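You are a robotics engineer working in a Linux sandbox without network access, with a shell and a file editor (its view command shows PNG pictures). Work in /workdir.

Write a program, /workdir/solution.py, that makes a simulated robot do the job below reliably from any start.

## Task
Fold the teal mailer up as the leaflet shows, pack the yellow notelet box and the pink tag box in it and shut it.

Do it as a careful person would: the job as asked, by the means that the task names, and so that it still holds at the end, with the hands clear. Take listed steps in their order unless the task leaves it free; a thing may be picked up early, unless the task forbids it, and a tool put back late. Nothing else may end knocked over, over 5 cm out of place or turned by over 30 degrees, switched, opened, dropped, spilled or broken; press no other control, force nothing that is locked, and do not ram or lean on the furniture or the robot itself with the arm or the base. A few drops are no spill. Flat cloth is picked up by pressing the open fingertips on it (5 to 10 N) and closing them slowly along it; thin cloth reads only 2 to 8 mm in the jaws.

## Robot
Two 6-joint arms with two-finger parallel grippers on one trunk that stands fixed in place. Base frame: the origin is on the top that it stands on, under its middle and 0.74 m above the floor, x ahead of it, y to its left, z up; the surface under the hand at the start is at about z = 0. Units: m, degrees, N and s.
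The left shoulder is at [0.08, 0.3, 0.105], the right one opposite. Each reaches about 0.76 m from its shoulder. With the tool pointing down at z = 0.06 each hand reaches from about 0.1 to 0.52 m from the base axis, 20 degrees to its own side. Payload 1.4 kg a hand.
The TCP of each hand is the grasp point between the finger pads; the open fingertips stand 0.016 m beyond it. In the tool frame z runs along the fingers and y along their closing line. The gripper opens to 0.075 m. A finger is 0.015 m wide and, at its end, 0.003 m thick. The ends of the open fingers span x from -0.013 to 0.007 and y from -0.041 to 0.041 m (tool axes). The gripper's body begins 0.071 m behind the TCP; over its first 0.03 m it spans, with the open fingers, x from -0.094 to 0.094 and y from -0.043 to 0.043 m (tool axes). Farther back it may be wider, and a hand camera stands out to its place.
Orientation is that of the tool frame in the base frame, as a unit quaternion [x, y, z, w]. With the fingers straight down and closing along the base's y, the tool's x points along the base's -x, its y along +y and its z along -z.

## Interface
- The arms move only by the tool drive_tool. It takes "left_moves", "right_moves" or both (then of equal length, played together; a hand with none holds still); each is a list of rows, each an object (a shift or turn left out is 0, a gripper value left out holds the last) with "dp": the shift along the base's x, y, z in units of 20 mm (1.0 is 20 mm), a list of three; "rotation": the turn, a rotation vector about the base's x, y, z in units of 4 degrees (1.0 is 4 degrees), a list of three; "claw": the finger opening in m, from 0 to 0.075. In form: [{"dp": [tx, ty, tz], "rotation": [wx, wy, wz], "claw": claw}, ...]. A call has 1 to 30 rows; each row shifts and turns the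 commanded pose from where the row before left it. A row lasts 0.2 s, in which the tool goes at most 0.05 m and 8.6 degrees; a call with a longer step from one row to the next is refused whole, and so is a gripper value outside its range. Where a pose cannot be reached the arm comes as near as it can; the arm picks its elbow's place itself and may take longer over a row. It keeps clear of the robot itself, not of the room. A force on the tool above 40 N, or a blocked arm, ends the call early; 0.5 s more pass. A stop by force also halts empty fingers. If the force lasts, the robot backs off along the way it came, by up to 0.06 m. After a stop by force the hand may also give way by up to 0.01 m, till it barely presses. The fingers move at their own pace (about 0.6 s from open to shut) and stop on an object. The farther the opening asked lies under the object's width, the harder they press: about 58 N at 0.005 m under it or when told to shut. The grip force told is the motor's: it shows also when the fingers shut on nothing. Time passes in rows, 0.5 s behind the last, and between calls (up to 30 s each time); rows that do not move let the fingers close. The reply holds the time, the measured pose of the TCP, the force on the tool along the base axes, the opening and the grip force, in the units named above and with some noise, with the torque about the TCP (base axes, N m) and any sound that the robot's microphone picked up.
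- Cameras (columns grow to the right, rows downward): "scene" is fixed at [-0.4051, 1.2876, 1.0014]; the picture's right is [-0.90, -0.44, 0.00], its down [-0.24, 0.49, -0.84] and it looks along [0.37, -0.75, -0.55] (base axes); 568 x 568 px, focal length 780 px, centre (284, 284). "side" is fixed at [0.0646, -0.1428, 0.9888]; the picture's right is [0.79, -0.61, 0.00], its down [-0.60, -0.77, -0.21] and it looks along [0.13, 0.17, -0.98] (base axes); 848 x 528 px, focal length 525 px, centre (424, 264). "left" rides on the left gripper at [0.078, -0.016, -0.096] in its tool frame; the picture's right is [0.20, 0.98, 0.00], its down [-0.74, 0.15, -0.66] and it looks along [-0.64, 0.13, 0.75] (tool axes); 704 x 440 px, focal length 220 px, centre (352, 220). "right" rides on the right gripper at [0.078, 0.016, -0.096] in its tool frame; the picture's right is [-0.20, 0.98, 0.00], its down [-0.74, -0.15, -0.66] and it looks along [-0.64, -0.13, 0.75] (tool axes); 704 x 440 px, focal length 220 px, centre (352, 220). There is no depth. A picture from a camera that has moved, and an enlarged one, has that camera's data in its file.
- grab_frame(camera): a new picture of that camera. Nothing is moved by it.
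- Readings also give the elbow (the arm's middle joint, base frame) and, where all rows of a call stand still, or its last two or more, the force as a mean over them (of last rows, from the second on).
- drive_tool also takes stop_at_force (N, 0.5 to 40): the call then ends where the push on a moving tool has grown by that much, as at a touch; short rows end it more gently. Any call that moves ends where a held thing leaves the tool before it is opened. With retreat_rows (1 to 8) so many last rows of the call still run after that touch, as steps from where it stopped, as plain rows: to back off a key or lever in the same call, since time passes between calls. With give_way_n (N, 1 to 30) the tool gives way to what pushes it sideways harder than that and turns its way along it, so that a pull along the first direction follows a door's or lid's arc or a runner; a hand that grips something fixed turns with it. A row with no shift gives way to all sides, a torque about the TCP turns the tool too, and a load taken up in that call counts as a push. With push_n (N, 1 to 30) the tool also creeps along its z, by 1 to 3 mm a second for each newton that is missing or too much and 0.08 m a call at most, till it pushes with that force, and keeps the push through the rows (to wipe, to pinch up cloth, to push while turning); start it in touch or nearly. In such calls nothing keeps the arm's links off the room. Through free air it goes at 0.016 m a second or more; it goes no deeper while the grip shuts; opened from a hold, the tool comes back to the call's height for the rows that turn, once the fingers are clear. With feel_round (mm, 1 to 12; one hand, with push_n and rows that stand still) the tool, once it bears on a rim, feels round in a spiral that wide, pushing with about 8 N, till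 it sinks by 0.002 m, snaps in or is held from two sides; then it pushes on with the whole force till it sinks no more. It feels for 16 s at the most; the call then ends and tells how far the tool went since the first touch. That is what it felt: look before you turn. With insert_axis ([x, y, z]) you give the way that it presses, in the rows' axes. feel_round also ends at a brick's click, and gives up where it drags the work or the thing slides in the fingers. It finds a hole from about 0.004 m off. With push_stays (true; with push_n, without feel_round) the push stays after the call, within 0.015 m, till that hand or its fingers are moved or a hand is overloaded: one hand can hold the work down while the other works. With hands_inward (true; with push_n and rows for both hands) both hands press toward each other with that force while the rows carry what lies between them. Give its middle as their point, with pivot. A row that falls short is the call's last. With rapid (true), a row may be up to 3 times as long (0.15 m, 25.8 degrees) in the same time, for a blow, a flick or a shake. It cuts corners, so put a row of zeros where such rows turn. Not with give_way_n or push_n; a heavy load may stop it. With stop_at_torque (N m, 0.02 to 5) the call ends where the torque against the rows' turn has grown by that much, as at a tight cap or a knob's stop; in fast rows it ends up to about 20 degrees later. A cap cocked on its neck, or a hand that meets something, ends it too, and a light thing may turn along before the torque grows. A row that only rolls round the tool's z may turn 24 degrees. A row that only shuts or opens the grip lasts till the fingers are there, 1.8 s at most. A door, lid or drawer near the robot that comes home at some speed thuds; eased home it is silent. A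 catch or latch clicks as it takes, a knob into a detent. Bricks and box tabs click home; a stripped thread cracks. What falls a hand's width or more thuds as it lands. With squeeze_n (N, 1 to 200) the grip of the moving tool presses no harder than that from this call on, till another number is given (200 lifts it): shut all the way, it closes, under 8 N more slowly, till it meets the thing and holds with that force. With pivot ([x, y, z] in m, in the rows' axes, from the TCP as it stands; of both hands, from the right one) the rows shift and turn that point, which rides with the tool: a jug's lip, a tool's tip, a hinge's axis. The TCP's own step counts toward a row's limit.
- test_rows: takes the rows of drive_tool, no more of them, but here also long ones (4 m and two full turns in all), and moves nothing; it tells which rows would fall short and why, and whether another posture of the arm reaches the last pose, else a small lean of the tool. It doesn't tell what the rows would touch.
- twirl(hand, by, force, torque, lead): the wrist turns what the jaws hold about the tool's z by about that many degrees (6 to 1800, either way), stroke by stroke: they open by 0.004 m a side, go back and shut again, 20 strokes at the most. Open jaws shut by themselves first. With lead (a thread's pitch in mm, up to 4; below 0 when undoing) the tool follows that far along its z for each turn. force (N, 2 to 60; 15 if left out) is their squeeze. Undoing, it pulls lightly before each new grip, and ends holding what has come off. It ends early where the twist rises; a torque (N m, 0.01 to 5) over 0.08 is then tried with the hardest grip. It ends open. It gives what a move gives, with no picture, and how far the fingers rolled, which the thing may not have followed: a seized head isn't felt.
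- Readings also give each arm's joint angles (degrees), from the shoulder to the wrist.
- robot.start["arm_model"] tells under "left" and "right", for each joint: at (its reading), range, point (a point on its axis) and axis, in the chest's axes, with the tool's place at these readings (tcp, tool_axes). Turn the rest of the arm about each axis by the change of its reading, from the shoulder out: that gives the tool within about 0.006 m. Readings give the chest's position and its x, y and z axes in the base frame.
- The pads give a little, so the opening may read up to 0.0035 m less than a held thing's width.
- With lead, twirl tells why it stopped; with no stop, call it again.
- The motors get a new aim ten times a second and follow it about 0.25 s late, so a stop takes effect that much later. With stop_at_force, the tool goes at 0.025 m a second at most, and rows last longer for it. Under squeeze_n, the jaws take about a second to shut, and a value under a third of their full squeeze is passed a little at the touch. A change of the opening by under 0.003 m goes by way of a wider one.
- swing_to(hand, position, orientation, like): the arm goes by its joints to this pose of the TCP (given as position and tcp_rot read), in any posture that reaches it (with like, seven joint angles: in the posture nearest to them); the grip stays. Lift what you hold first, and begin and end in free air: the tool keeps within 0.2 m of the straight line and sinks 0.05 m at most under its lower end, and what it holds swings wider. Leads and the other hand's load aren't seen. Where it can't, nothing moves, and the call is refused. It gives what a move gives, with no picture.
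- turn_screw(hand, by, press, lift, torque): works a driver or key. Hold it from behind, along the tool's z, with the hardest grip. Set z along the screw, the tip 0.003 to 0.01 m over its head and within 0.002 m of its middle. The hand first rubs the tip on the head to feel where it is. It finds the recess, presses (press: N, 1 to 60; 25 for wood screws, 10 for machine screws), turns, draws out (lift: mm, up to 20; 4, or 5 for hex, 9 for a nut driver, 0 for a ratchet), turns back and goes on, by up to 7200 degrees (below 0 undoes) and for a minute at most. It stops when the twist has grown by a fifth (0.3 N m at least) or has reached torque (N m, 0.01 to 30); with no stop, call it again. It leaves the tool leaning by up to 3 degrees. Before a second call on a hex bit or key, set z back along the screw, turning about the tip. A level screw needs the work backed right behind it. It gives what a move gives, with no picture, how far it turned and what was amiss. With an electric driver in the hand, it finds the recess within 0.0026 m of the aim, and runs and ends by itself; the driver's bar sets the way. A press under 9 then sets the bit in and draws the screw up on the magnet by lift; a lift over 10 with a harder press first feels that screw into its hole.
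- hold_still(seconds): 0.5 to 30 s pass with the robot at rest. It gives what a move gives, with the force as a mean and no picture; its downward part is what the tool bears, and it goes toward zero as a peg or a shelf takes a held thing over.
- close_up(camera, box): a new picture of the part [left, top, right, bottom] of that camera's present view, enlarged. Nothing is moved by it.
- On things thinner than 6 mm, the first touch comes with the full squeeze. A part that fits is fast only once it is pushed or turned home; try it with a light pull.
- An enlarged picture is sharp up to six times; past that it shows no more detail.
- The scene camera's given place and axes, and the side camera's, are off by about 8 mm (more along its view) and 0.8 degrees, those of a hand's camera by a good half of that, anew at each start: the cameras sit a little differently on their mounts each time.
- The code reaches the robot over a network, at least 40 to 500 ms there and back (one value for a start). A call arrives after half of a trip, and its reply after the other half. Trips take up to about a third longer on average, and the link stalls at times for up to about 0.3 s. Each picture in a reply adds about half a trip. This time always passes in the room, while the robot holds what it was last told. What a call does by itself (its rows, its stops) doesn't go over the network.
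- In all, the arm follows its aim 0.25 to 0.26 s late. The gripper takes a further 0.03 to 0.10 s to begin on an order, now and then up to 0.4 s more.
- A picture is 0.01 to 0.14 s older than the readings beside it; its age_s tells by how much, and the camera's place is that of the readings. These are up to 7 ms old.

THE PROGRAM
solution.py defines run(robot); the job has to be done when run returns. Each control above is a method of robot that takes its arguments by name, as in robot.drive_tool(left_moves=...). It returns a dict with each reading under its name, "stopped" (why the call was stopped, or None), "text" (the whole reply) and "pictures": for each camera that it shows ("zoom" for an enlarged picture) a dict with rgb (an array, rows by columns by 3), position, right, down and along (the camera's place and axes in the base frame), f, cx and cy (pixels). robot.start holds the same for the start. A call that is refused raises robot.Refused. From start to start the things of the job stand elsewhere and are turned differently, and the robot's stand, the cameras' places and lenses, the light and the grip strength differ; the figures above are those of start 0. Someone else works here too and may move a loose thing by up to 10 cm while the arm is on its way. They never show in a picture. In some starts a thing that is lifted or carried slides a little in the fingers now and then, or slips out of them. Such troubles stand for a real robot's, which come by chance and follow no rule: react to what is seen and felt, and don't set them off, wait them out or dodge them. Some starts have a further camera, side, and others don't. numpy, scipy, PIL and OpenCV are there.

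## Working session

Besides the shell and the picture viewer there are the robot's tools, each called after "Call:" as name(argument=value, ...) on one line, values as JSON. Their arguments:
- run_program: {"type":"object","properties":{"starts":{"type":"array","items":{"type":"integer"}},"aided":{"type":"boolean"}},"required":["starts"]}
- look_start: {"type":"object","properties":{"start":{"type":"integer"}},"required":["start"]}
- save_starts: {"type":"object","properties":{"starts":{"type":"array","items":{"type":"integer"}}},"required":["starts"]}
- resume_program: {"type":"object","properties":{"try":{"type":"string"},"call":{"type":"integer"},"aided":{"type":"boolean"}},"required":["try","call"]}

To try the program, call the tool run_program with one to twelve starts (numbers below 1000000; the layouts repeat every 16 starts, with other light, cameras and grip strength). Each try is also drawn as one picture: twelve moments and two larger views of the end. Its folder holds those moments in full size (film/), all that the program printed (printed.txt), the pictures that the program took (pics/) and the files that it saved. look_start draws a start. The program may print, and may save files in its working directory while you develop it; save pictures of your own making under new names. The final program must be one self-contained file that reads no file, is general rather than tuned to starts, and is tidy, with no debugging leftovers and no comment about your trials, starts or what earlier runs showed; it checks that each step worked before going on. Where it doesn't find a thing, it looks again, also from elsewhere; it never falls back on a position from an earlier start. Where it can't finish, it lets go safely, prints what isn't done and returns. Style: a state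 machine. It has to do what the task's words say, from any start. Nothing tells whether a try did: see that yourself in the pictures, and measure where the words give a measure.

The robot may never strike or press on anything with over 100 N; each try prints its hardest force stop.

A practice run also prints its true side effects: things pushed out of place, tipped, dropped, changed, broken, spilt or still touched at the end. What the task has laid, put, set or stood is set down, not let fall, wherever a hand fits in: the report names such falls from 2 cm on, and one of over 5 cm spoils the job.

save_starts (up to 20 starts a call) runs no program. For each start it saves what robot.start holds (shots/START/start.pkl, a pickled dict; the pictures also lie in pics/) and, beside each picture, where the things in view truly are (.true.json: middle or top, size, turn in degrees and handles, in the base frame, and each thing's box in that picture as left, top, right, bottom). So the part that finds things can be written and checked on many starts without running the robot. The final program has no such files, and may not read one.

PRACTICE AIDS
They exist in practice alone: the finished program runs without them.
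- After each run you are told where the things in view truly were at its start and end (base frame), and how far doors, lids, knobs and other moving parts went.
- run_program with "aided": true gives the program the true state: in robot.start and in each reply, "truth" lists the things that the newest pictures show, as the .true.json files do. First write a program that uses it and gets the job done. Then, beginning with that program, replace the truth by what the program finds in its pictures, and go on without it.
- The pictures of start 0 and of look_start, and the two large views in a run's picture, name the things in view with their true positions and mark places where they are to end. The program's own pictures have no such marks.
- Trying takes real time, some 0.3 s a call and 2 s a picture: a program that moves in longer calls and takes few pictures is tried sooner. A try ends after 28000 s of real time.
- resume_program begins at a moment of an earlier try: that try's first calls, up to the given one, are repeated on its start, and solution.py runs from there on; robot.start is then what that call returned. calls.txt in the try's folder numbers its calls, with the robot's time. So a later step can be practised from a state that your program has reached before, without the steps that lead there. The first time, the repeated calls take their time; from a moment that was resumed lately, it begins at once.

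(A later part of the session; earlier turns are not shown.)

View /workdir/v/side0.png

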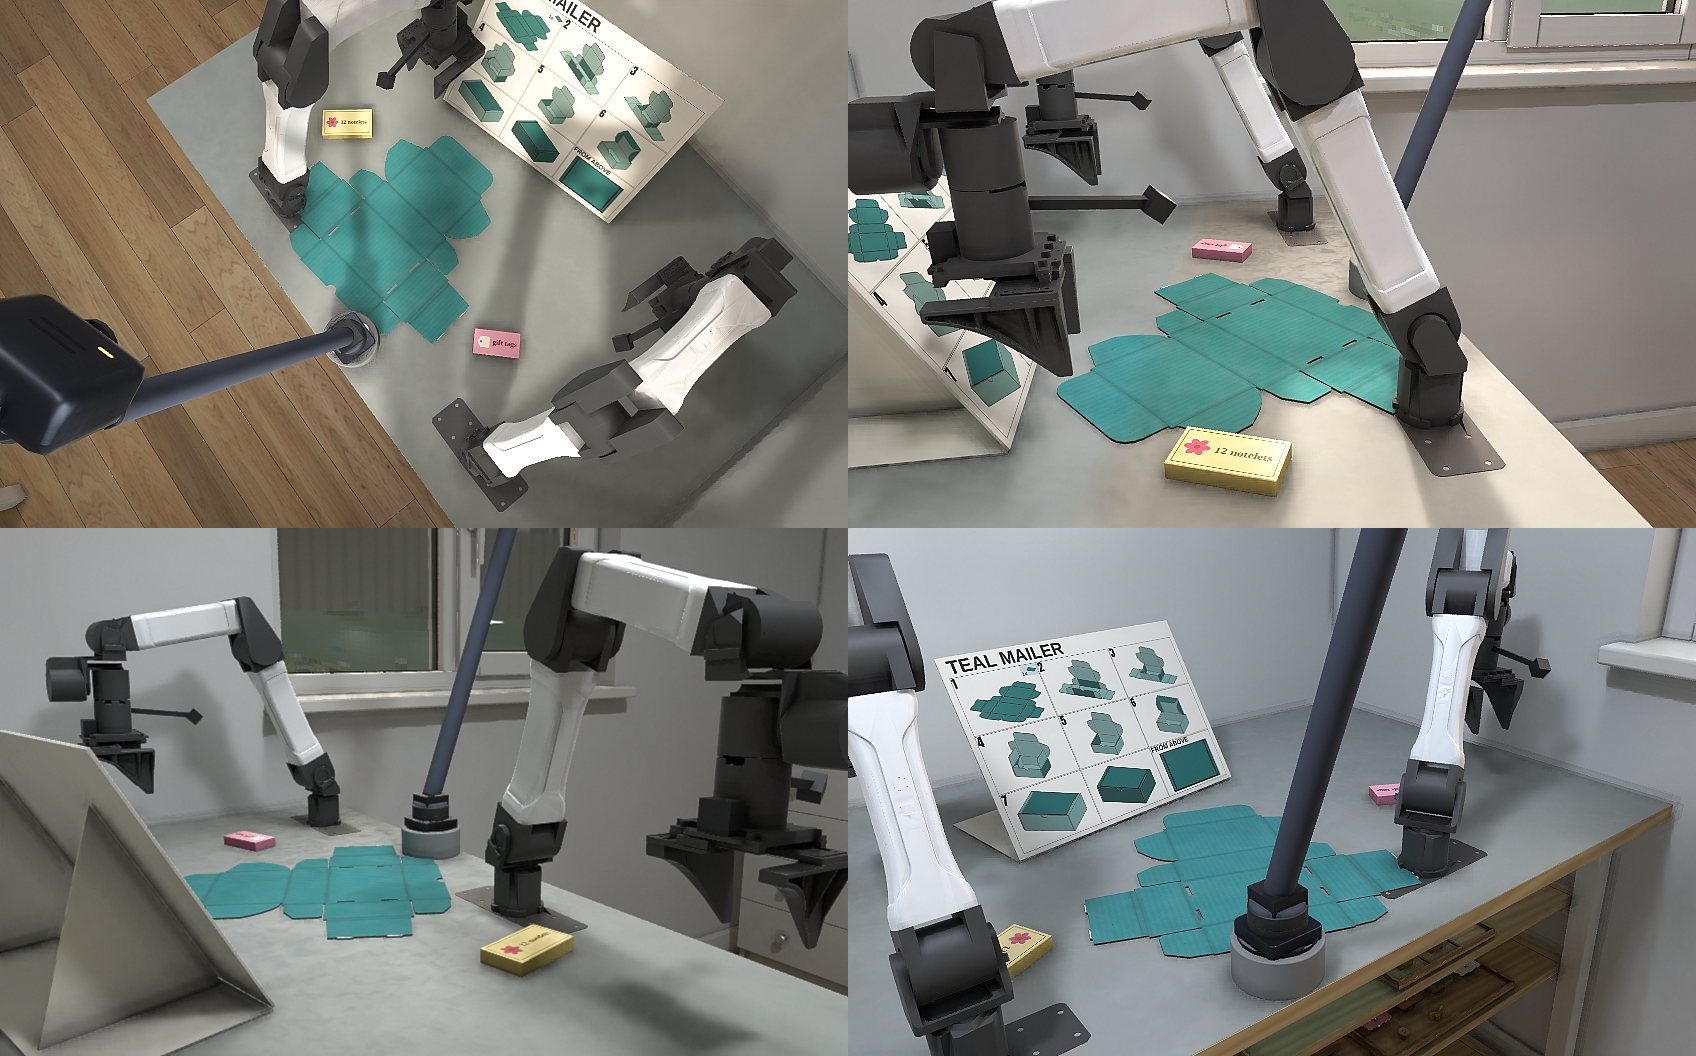

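View /workdir/v/side1.png

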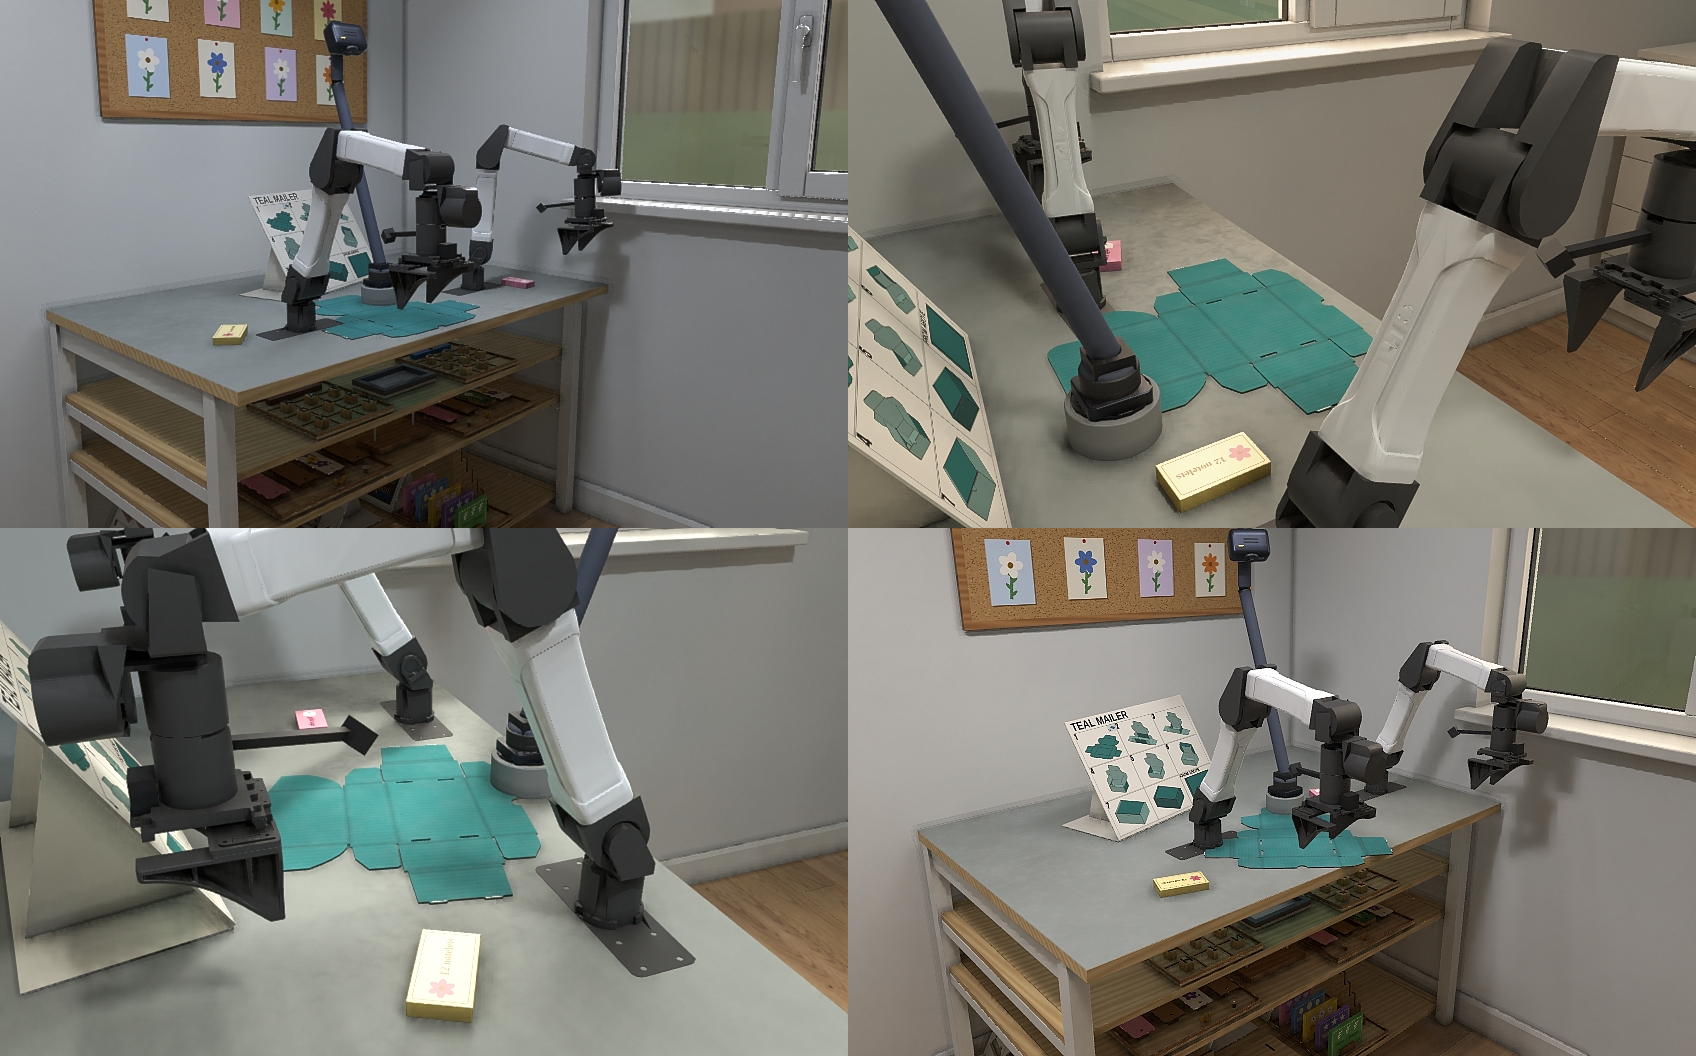

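View /workdir/v/side2.png

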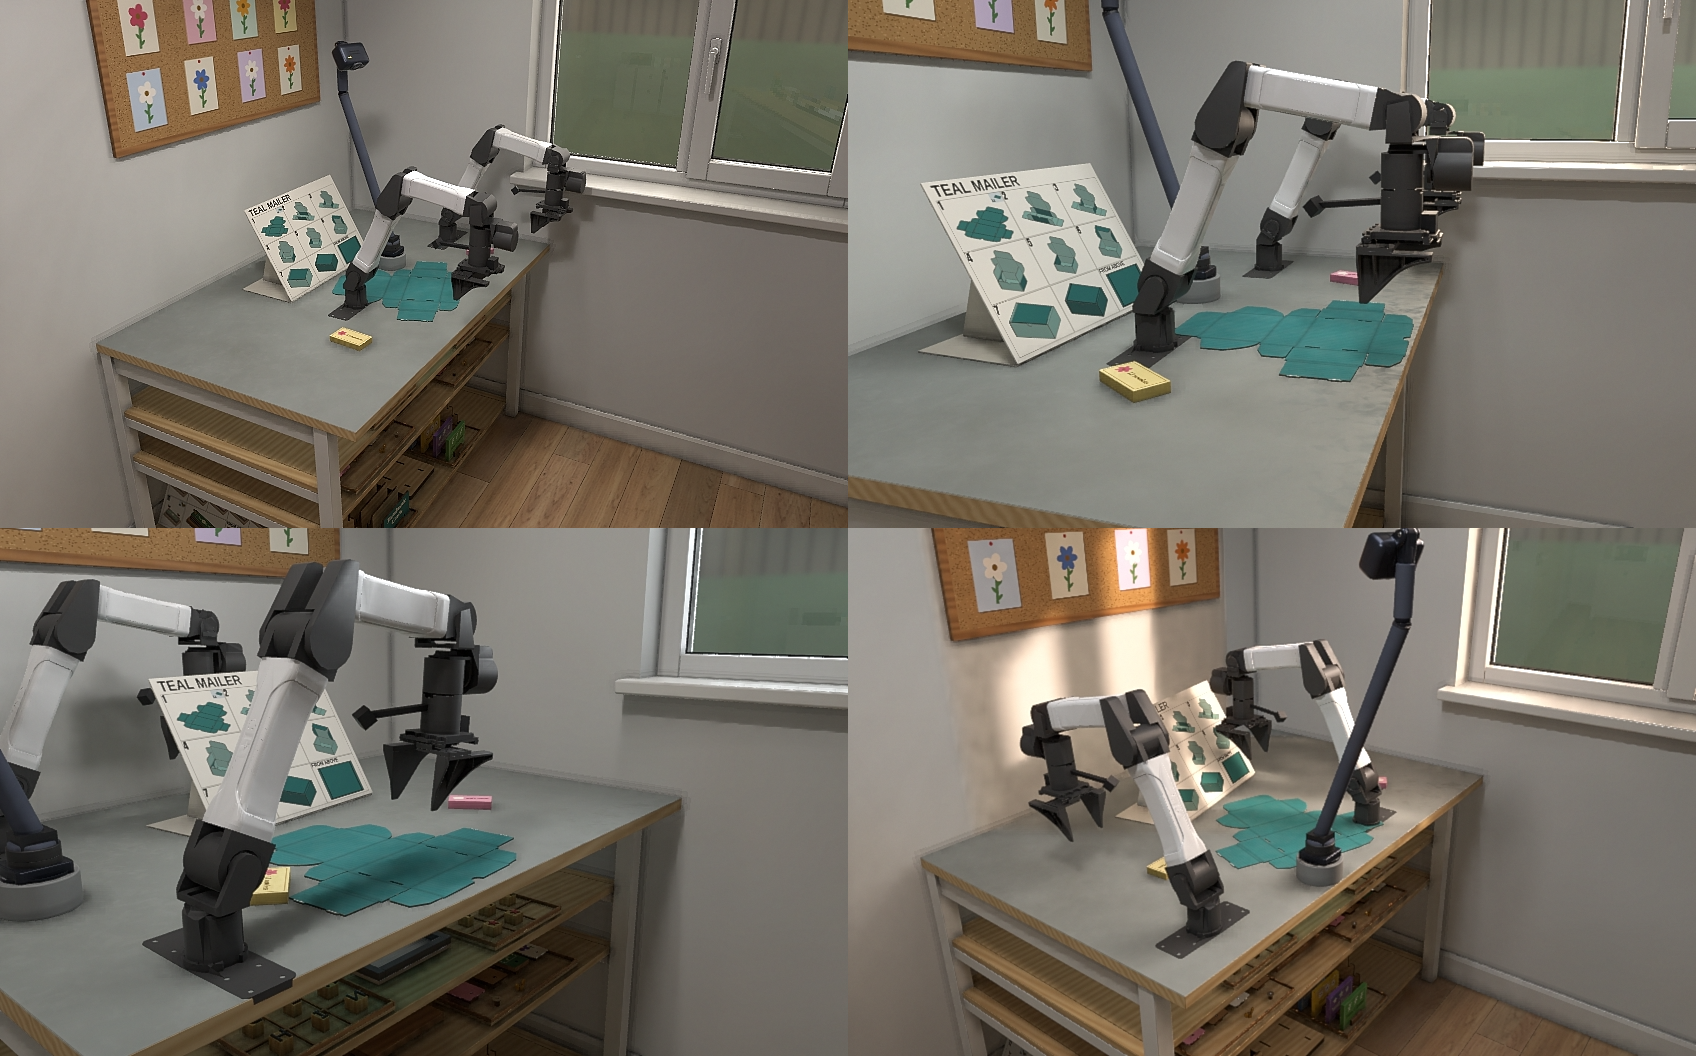

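View /workdir/v/side3.png

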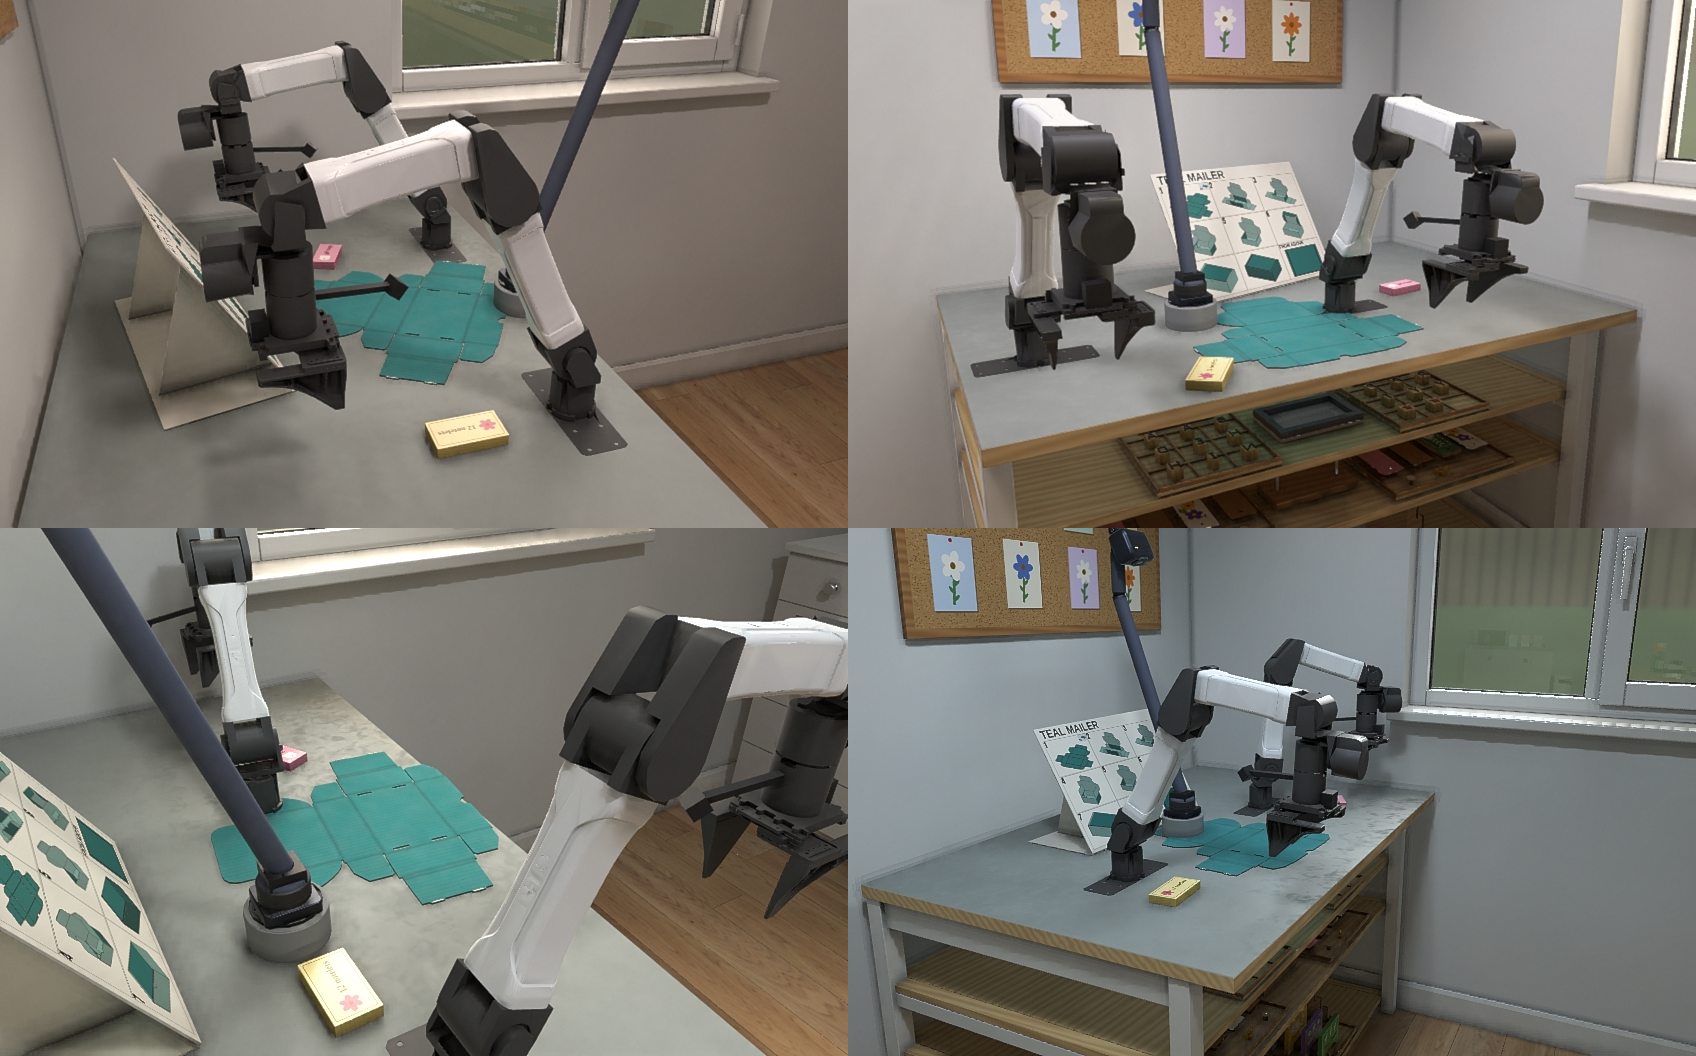

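```bash
cd /workdir; python3 -c "
from PIL import Image
import json
W=Image.new('RGB',(1600,1600))
for s in range(16):
    im=Image.open(f'shots/{s}/pics/000_scene.png').convert('RGB')
    c=json.load(open(f'shots/{s}/pics/000_scene.json'))
    print(s,im.size,c['position'],c['f'])
    im.thumbnail((400,400))
    W.paste(im,((s%4)*400,(s//4)*400))
W.save('v/scene.png')
"
cat > solution.py <<'EOF'
from PIL import Image
def run(robot):
    r = robot.close_up(camera="side", box=[70, 80, 400, 345])
    p = r["pictures"]
    print(p.keys())
    for k, b in enumerate([[90,130,170,200],[170,115,250,190],[250,105,330,180],[120,190,200,265],[190,175,270,250],[265,150,345,225],[150,250,250,320],[230,215,320,290],[295,200,385,275]]):
        r = robot.close_up(camera="side", box=b)
        print({a:(v if a!='rgb' else v.shape) for a,v in r["pictures"]["zoom"].items()})
EOF
```

```text
0 (568, 568) [-0.4051, 1.2876, 1.0014] 780.3
1 (568, 568) [-0.2824, -0.4796, 0.6455] 537.0
2 (568, 568) [-0.0318, -0.3428, 0.9377] 555.3
3 (568, 568) [-0.0828, 0.3657, 0.9118] 612.9
4 (568, 568) [0.356, 0.6022, 0.9467] 535.1
5 (568, 568) [0.4751, -0.4209, 0.8526] 578.0
6 (568, 568) [-0.2788, 0.4046, 0.809] 666.0
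7 (568, 568) [0.6308, -0.6988, 0.7197] 598.4
8 (568, 568) [0.4268, -0.7259, 0.8015] 550.4
9 (568, 568) [0.504, 0.3383, 0.8985] 533.2
10 (568, 568) [1.1123, -0.4319, 0.6833] 521.6
11 (568, 568) [-0.5221, 0.5469, 1.5608] 780.3
12 (568, 568) [-0.2154, 0.4956, 0.7166] 559.2
13 (568, 568) [0.6965, -0.3838, 0.7385] 662.6
14 (568, 568) [0.363, -0.4649, 0.8753] 575.2
15 (568, 568) [0.641, 0.432, 0.8837] 598.5
```

View /workdir/v/scene.png

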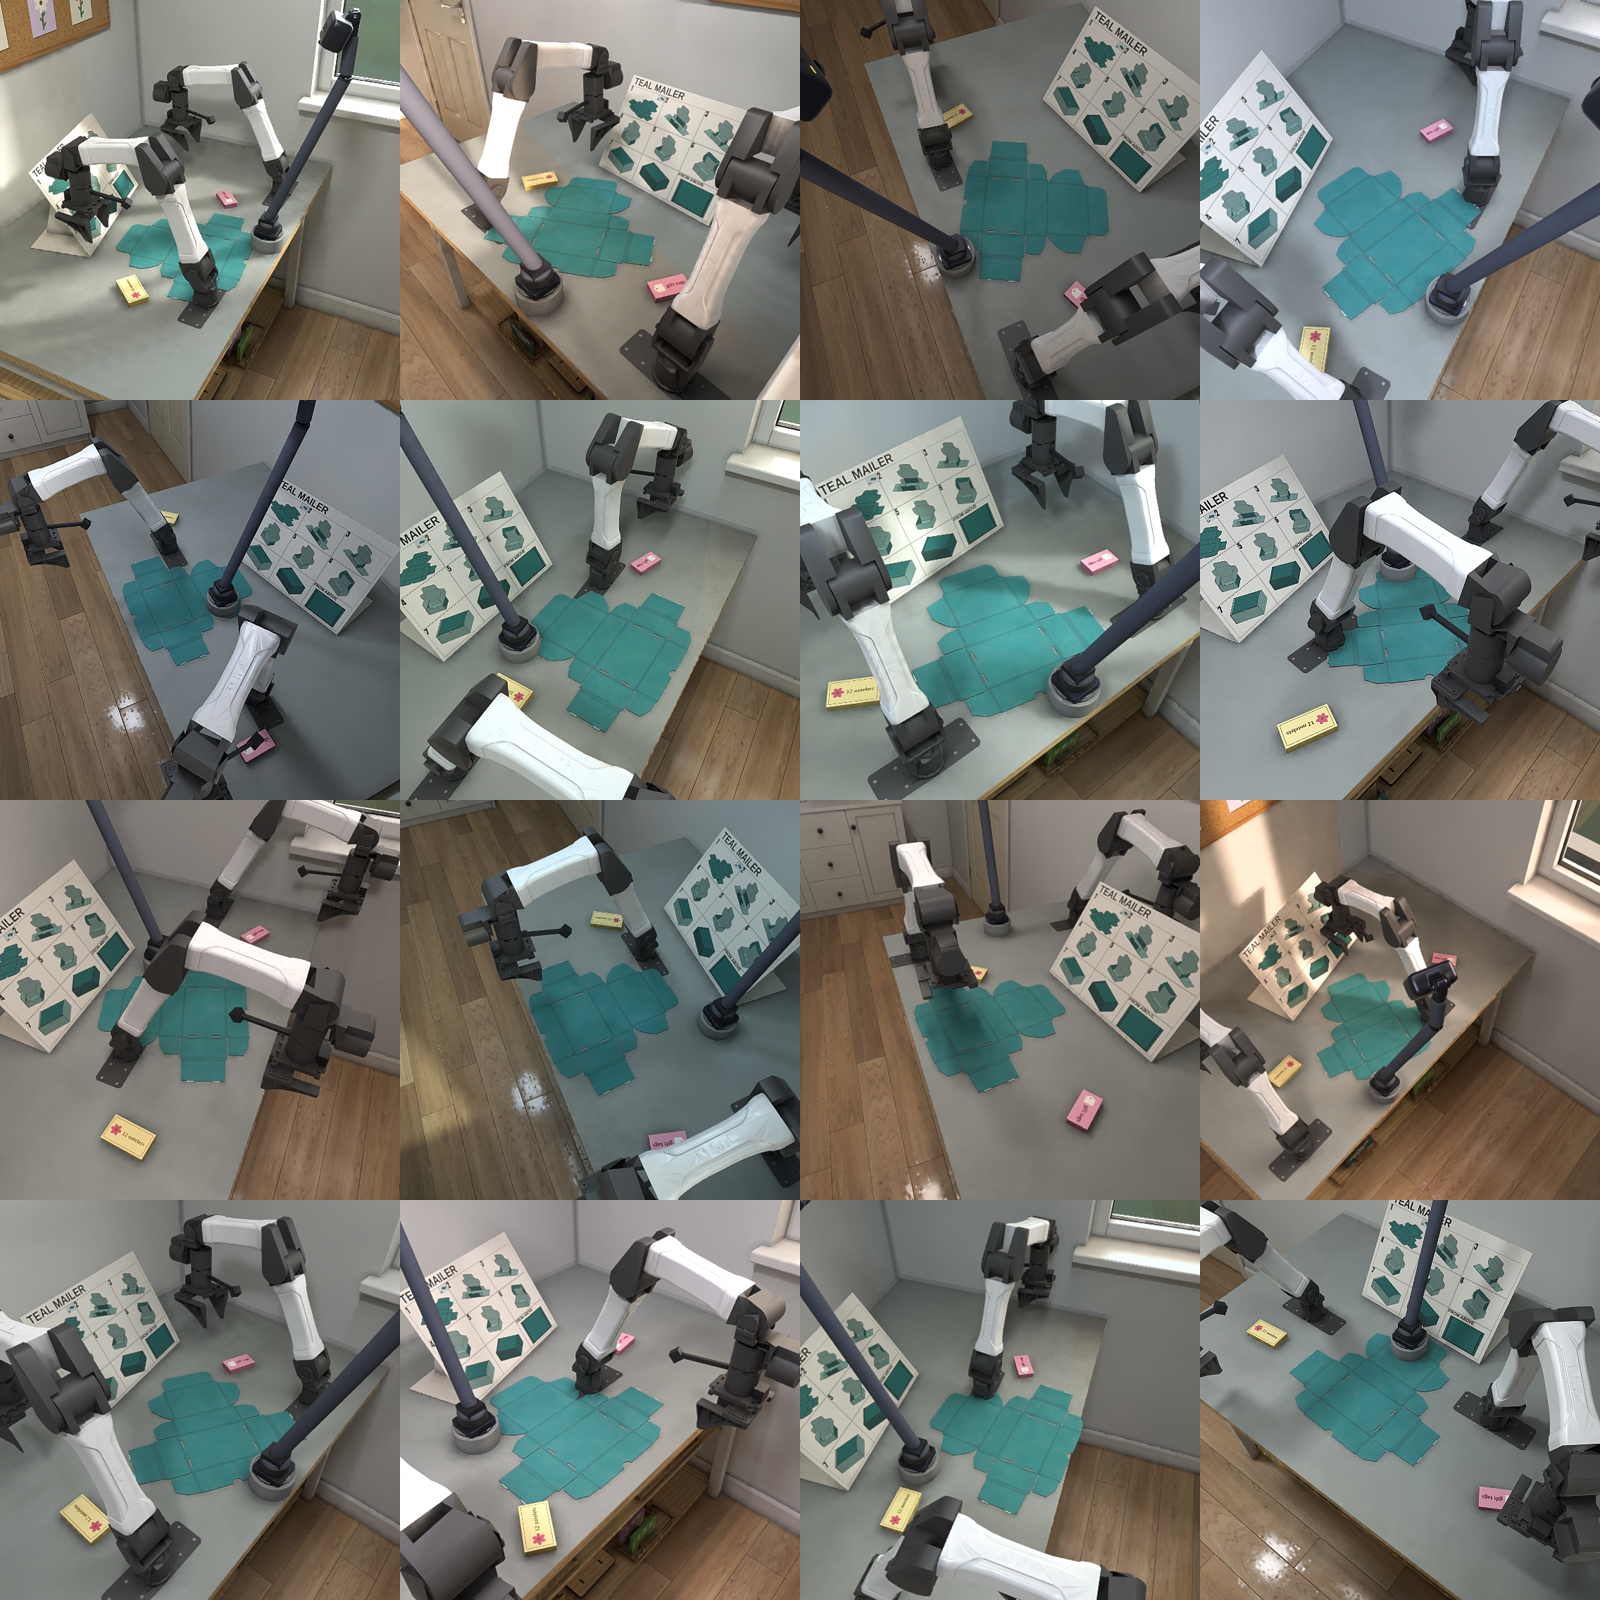

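Call:
run_program(starts=[3], aided=true)

```text
start 3: the program ran to its end; ended at 1 s after 10 calls; force stops 0; side effects: none; picture: runs/002_start3/film.png
truly, at the start (base frame, m): teal mailer middle [0.145, -0.08, 0.002], turned -109.0 degrees; yellow notelet box middle [0.193, 0.229, 0.009], turned 116.0 degrees; teal mailer inside top [0.149, -0.081, 0.003], turned -109.0 degrees; pink tag box middle [0.248, -0.449, 0.009], turned 63.0 degrees; teal mailer left inner wall middle [0.205, 0.092, 0.002], turned to 0.0 degrees (shut 90.0, open 0.0); teal mailer left wall top middle [0.194, 0.062, 0.002], turned to 0.0 degrees (shut 90.0, open 0.0); teal mailer left back ear middle [0.261, -0.004, 0.002], turned to 0.0 degrees (shut 90.0, open 0.0); teal mailer left outer wall middle [0.184, 0.031, 0.002], turned to -0.0 degrees (shut 90.0, open 0.0); teal mailer left lid wing middle [0.338, -0.043, 0.002], turned to 0.0 degrees (shut 90.0, open 0.0); mailer leaflet middle [0.546, -0.058, 0.133], turned -79.0 degrees; star ornament middle [0.113, -0.4, -0.19], turned -90.0 degrees; second type tray middle [0.205, -0.4, -0.202], turned -90.0 degrees; teal mailer left front ear middle [0.102, 0.052, 0.002], turned to -0.0 degrees (shut 90.0, open 0.0); teal mailer right inner wall middle [0.085, -0.251, 0.002], turned to 0.0 degrees (shut 90.0, open 0.0); teal mailer right lid wing middle [0.274, -0.229, 0.002], turned to 0.0 degrees (shut 90.0, open 0.0); teal mailer right back ear middle [0.189, -0.211, 0.002], turned to 0.0 degrees (shut 90.0, open 0.0)
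truly, at the end (base frame, m): teal mailer middle [0.145, -0.08, 0.002], turned -109.0 degrees; yellow notelet box middle [0.193, 0.229, 0.009], turned 116.0 degrees; teal mailer inside top [0.149, -0.081, 0.003], turned -109.0 degrees; pink tag box middle [0.248, -0.449, 0.009], turned 63.0 degrees; teal mailer left inner wall middle [0.205, 0.092, 0.002], turned to 0.0 degrees (shut 90.0, open 0.0); teal mailer left wall top middle [0.194, 0.062, 0.002], turned to 0.0 degrees (shut 90.0, open 0.0); teal mailer left back ear middle [0.261, -0.004, 0.002], turned to 0.0 degrees (shut 90.0, open 0.0); teal mailer left outer wall middle [0.184, 0.031, 0.002], turned to -0.0 degrees (shut 90.0, open 0.0); teal mailer left lid wing middle [0.338, -0.043, 0.002], turned to 0.0 degrees (shut 90.0, open 0.0); mailer leaflet middle [0.546, -0.058, 0.133], turned -79.0 degrees; star ornament middle [0.113, -0.4, -0.19], turned -90.0 degrees; second type tray middle [0.205, -0.4, -0.202], turned -90.0 degrees; teal mailer left front ear middle [0.102, 0.052, 0.002], turned to -0.0 degrees (shut 90.0, open 0.0); teal mailer right inner wall middle [0.085, -0.251, 0.002], turned to 0.0 degrees (shut 90.0, open 0.0); teal mailer right lid wing middle [0.274, -0.229, 0.002], turned to 0.0 degrees (shut 90.0, open 0.0); teal mailer right back ear middle [0.189, -0.211, 0.002], turned to 0.0 degrees (shut 90.0, open 0.0)
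truly, parts that move: teal mailer left inner wall turns from 90 (shut) to 0 (open) degrees: 0 at the start, 0 to 0 on the way, 0 at the end; teal mailer left wall top turns from 90 (shut) to 0 (open) degrees: 0 at the start, 0 to 0 on the way, 0 at the end; teal mailer left back ear turns from 90 (shut) to 0 (open) degrees: 0 at the start, 0 to 0 on the way, 0 at the end; teal mailer left outer wall turns from 90 (shut) to 0 (open) degrees: -0 at the start, -0 to -0 on the way, -0 at the end; teal mailer left lid wing turns from 90 (shut) to 0 (open) degrees: 0 at the start, 0 to 0 on the way, 0 at the end; teal mailer left front ear turns from 90 (shut) to 0 (open) degrees: -0 at the start, -0 to -0 on the way, -0 at the end; teal mailer right inner wall turns from 90 (shut) to 0 (open) degrees: 0 at the start, 0 to 0 on the way, 0 at the end; teal mailer right lid wing turns from 90 (shut) to 0 (open) degrees: 0 at the start, 0 to 0 on the way, 0 at the end
dict_keys(['zoom'])
{'position': array([-0.5071,  0.4062,  0.4698]), 'right': array([-0.6083, -0.7937,  0.    ]), 'down': array([-0.2989,  0.2291, -0.9264]), 'along': array([ 0.7353, -0.5635, -0.3766]), 'f': 5471.1, 'cx': 2641.6, 'cy': 1010.7, 'age_s': 0.113, 'rgb': (528, 848, 3)}
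{'position': array([-0.5071,  0.4062,  0.4698]), 'right': array([-0.6083, -0.7937,  0.    ]), 'down': array([-0.2989,  0.2291, -0.9264]), 'along': array([ 0.7353, -0.5635, -0.3766]), 'f': 5106.4, 'cx': 1930.6, 'cy': 1049.0, 'age_s': 0.069, 'rgb': (528, 848, 3)}
{'position': array([-0.5071,  0.4062,  0.4698]), 'right': array([-0.6083, -0.7937,  0.    ]), 'down': array([-0.2989,  0.2291, -0.9264]), 'along': array([ 0.7353, -0.5635, -0.3766]), 'f': 5106.4, 'cx': 1367.4, 'cy': 1119.4, 'age_s': 0.103, 'rgb': (528, 848, 3)}
{'position': array([-0.5071,  0.4062,  0.4698]), 'right': array([-0.6083, -0.7937,  0.    ]), 'down': array([-0.2989,  0.2291, -0.9264]), 'along': array([ 0.7353, -0.5635, -0.3766]), 'f': 5106.4, 'cx': 2282.6, 'cy': 521.0, 'age_s': 0.069, 'rgb': (528, 848, 3)}
{'position': array([-0.5071,  0.4062,  0.4698]), 'right': array([-0.6083, -0.7937,  0.    ]), 'down': array([-0.2989,  0.2291, -0.9264]), 'along': array([ 0.7353, -0.5635, -0.3766]), 'f': 5106.4, 'cx': 1789.8, 'cy': 626.6, 'age_s': 0.103, 'rgb': (528, 848, 3)}
{'position': array([-0.5071,  0.4062,  0.4698]), 'right': array([-0.6083, -0.7937,  0.    ]), 'down': array([-0.2989,  0.2291, -0.9264]), 'along': array([ 0.7353, -0.5635, -0.3766]), 'f': 5106.4, 'cx': 1261.8, 'cy': 802.6, 'age_s': 0.069, 'rgb': (528, 848, 3)}
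{'position': array([-0.5071,  0.4062,  0.4698]), 'right': array([-0.6083, -0.7937,  0.    ]), 'down': array([-0.2989,  0.2291, -0.9264]), 'along': array([ 0.7353, -0.5635, -0.3766]), 'f': 5471.1, 'cx': 2113.6, 'cy': 105.6, 'age_s': 0.103, 'rgb': (528, 848, 3)}
{'position': array([-0.5071,  0.4062,  0.4698]), 'right': array([-0.6083, -0.7937,  0.    ]), 'down': array([-0.2989,  0.2291, -0.9264]), 'along': array([ 0.7353, -0.5635, -0.3766]), 'f': 5106.4, 'cx': 1473.0, 'cy': 345.0, 'age_s': 0.07, 'rgb': (528, 848, 3)}
{'position': array([-0.5071,  0.4062,  0.4698]), 'right': array([-0.6083, -0.7937,  0.    ]), 'down': array([-0.2989,  0.2291, -0.9264]), 'along': array([ 0.7353, -0.5635, -0.3766]), 'f': 5106.4, 'cx': 1015.4, 'cy': 450.6, 'age_s': 0.113, 'rgb': (528, 848, 3)}
```

```bash
cd /workdir; ls runs/002_start3 runs/002_start3/*; cat runs/002_start3/calls.txt; python3 -c "
from PIL import Image
import glob
fs=sorted(glob.glob('runs/002_start3/pics/*zoom*.png'))[1:]
W=Image.new('RGB',(1680,1500))
for k,f in enumerate(fs):
    im=Image.open(f).convert('RGB').crop((144,14,704,514))
    W.paste(im,((k%3)*560,(k//3)*500))
W.save('v/leaf.png')
"
```

```text
runs/002_start3/calls.txt
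runs/002_start3/film.png
runs/002_start3/printed.txt
runs/002_start3/solution.py

runs/002_start3:
calls.txt
film
film.png
pics
printed.txt
solution.py

runs/002_start3/film:
00_0s.png
01_0s.png
02_0s.png
03_0s.png
04_0s.png
05_0s.png
06_1s.png
07_1s.png
08_1s.png
09_1s.png
10_1s.png
11_1s.png

runs/002_start3/pics:
000_left.json
000_left.png
000_right.json
000_right.png
000_scene.json
000_scene.png
000_side.json
000_side.png
001_zoom.json
001_zoom.png
002_zoom.json
002_zoom.png
003_zoom.json
003_zoom.png
004_zoom.json
004_zoom.png
005_zoom.json
005_zoom.png
006_zoom.json
006_zoom.png
007_zoom.json
007_zoom.png
008_zoom.json
008_zoom.png
009_zoom.json
009_zoom.png
010_zoom.json
010_zoom.png
1 0.1 s close_up
2 0.2 s close_up
3 0.3 s close_up
4 0.4 s close_up
5 0.5 s close_up
6 0.6 s close_up
7 0.7 s close_up
8 0.8 s close_up
9 0.9 s close_up
10 1.0 s close_up
```

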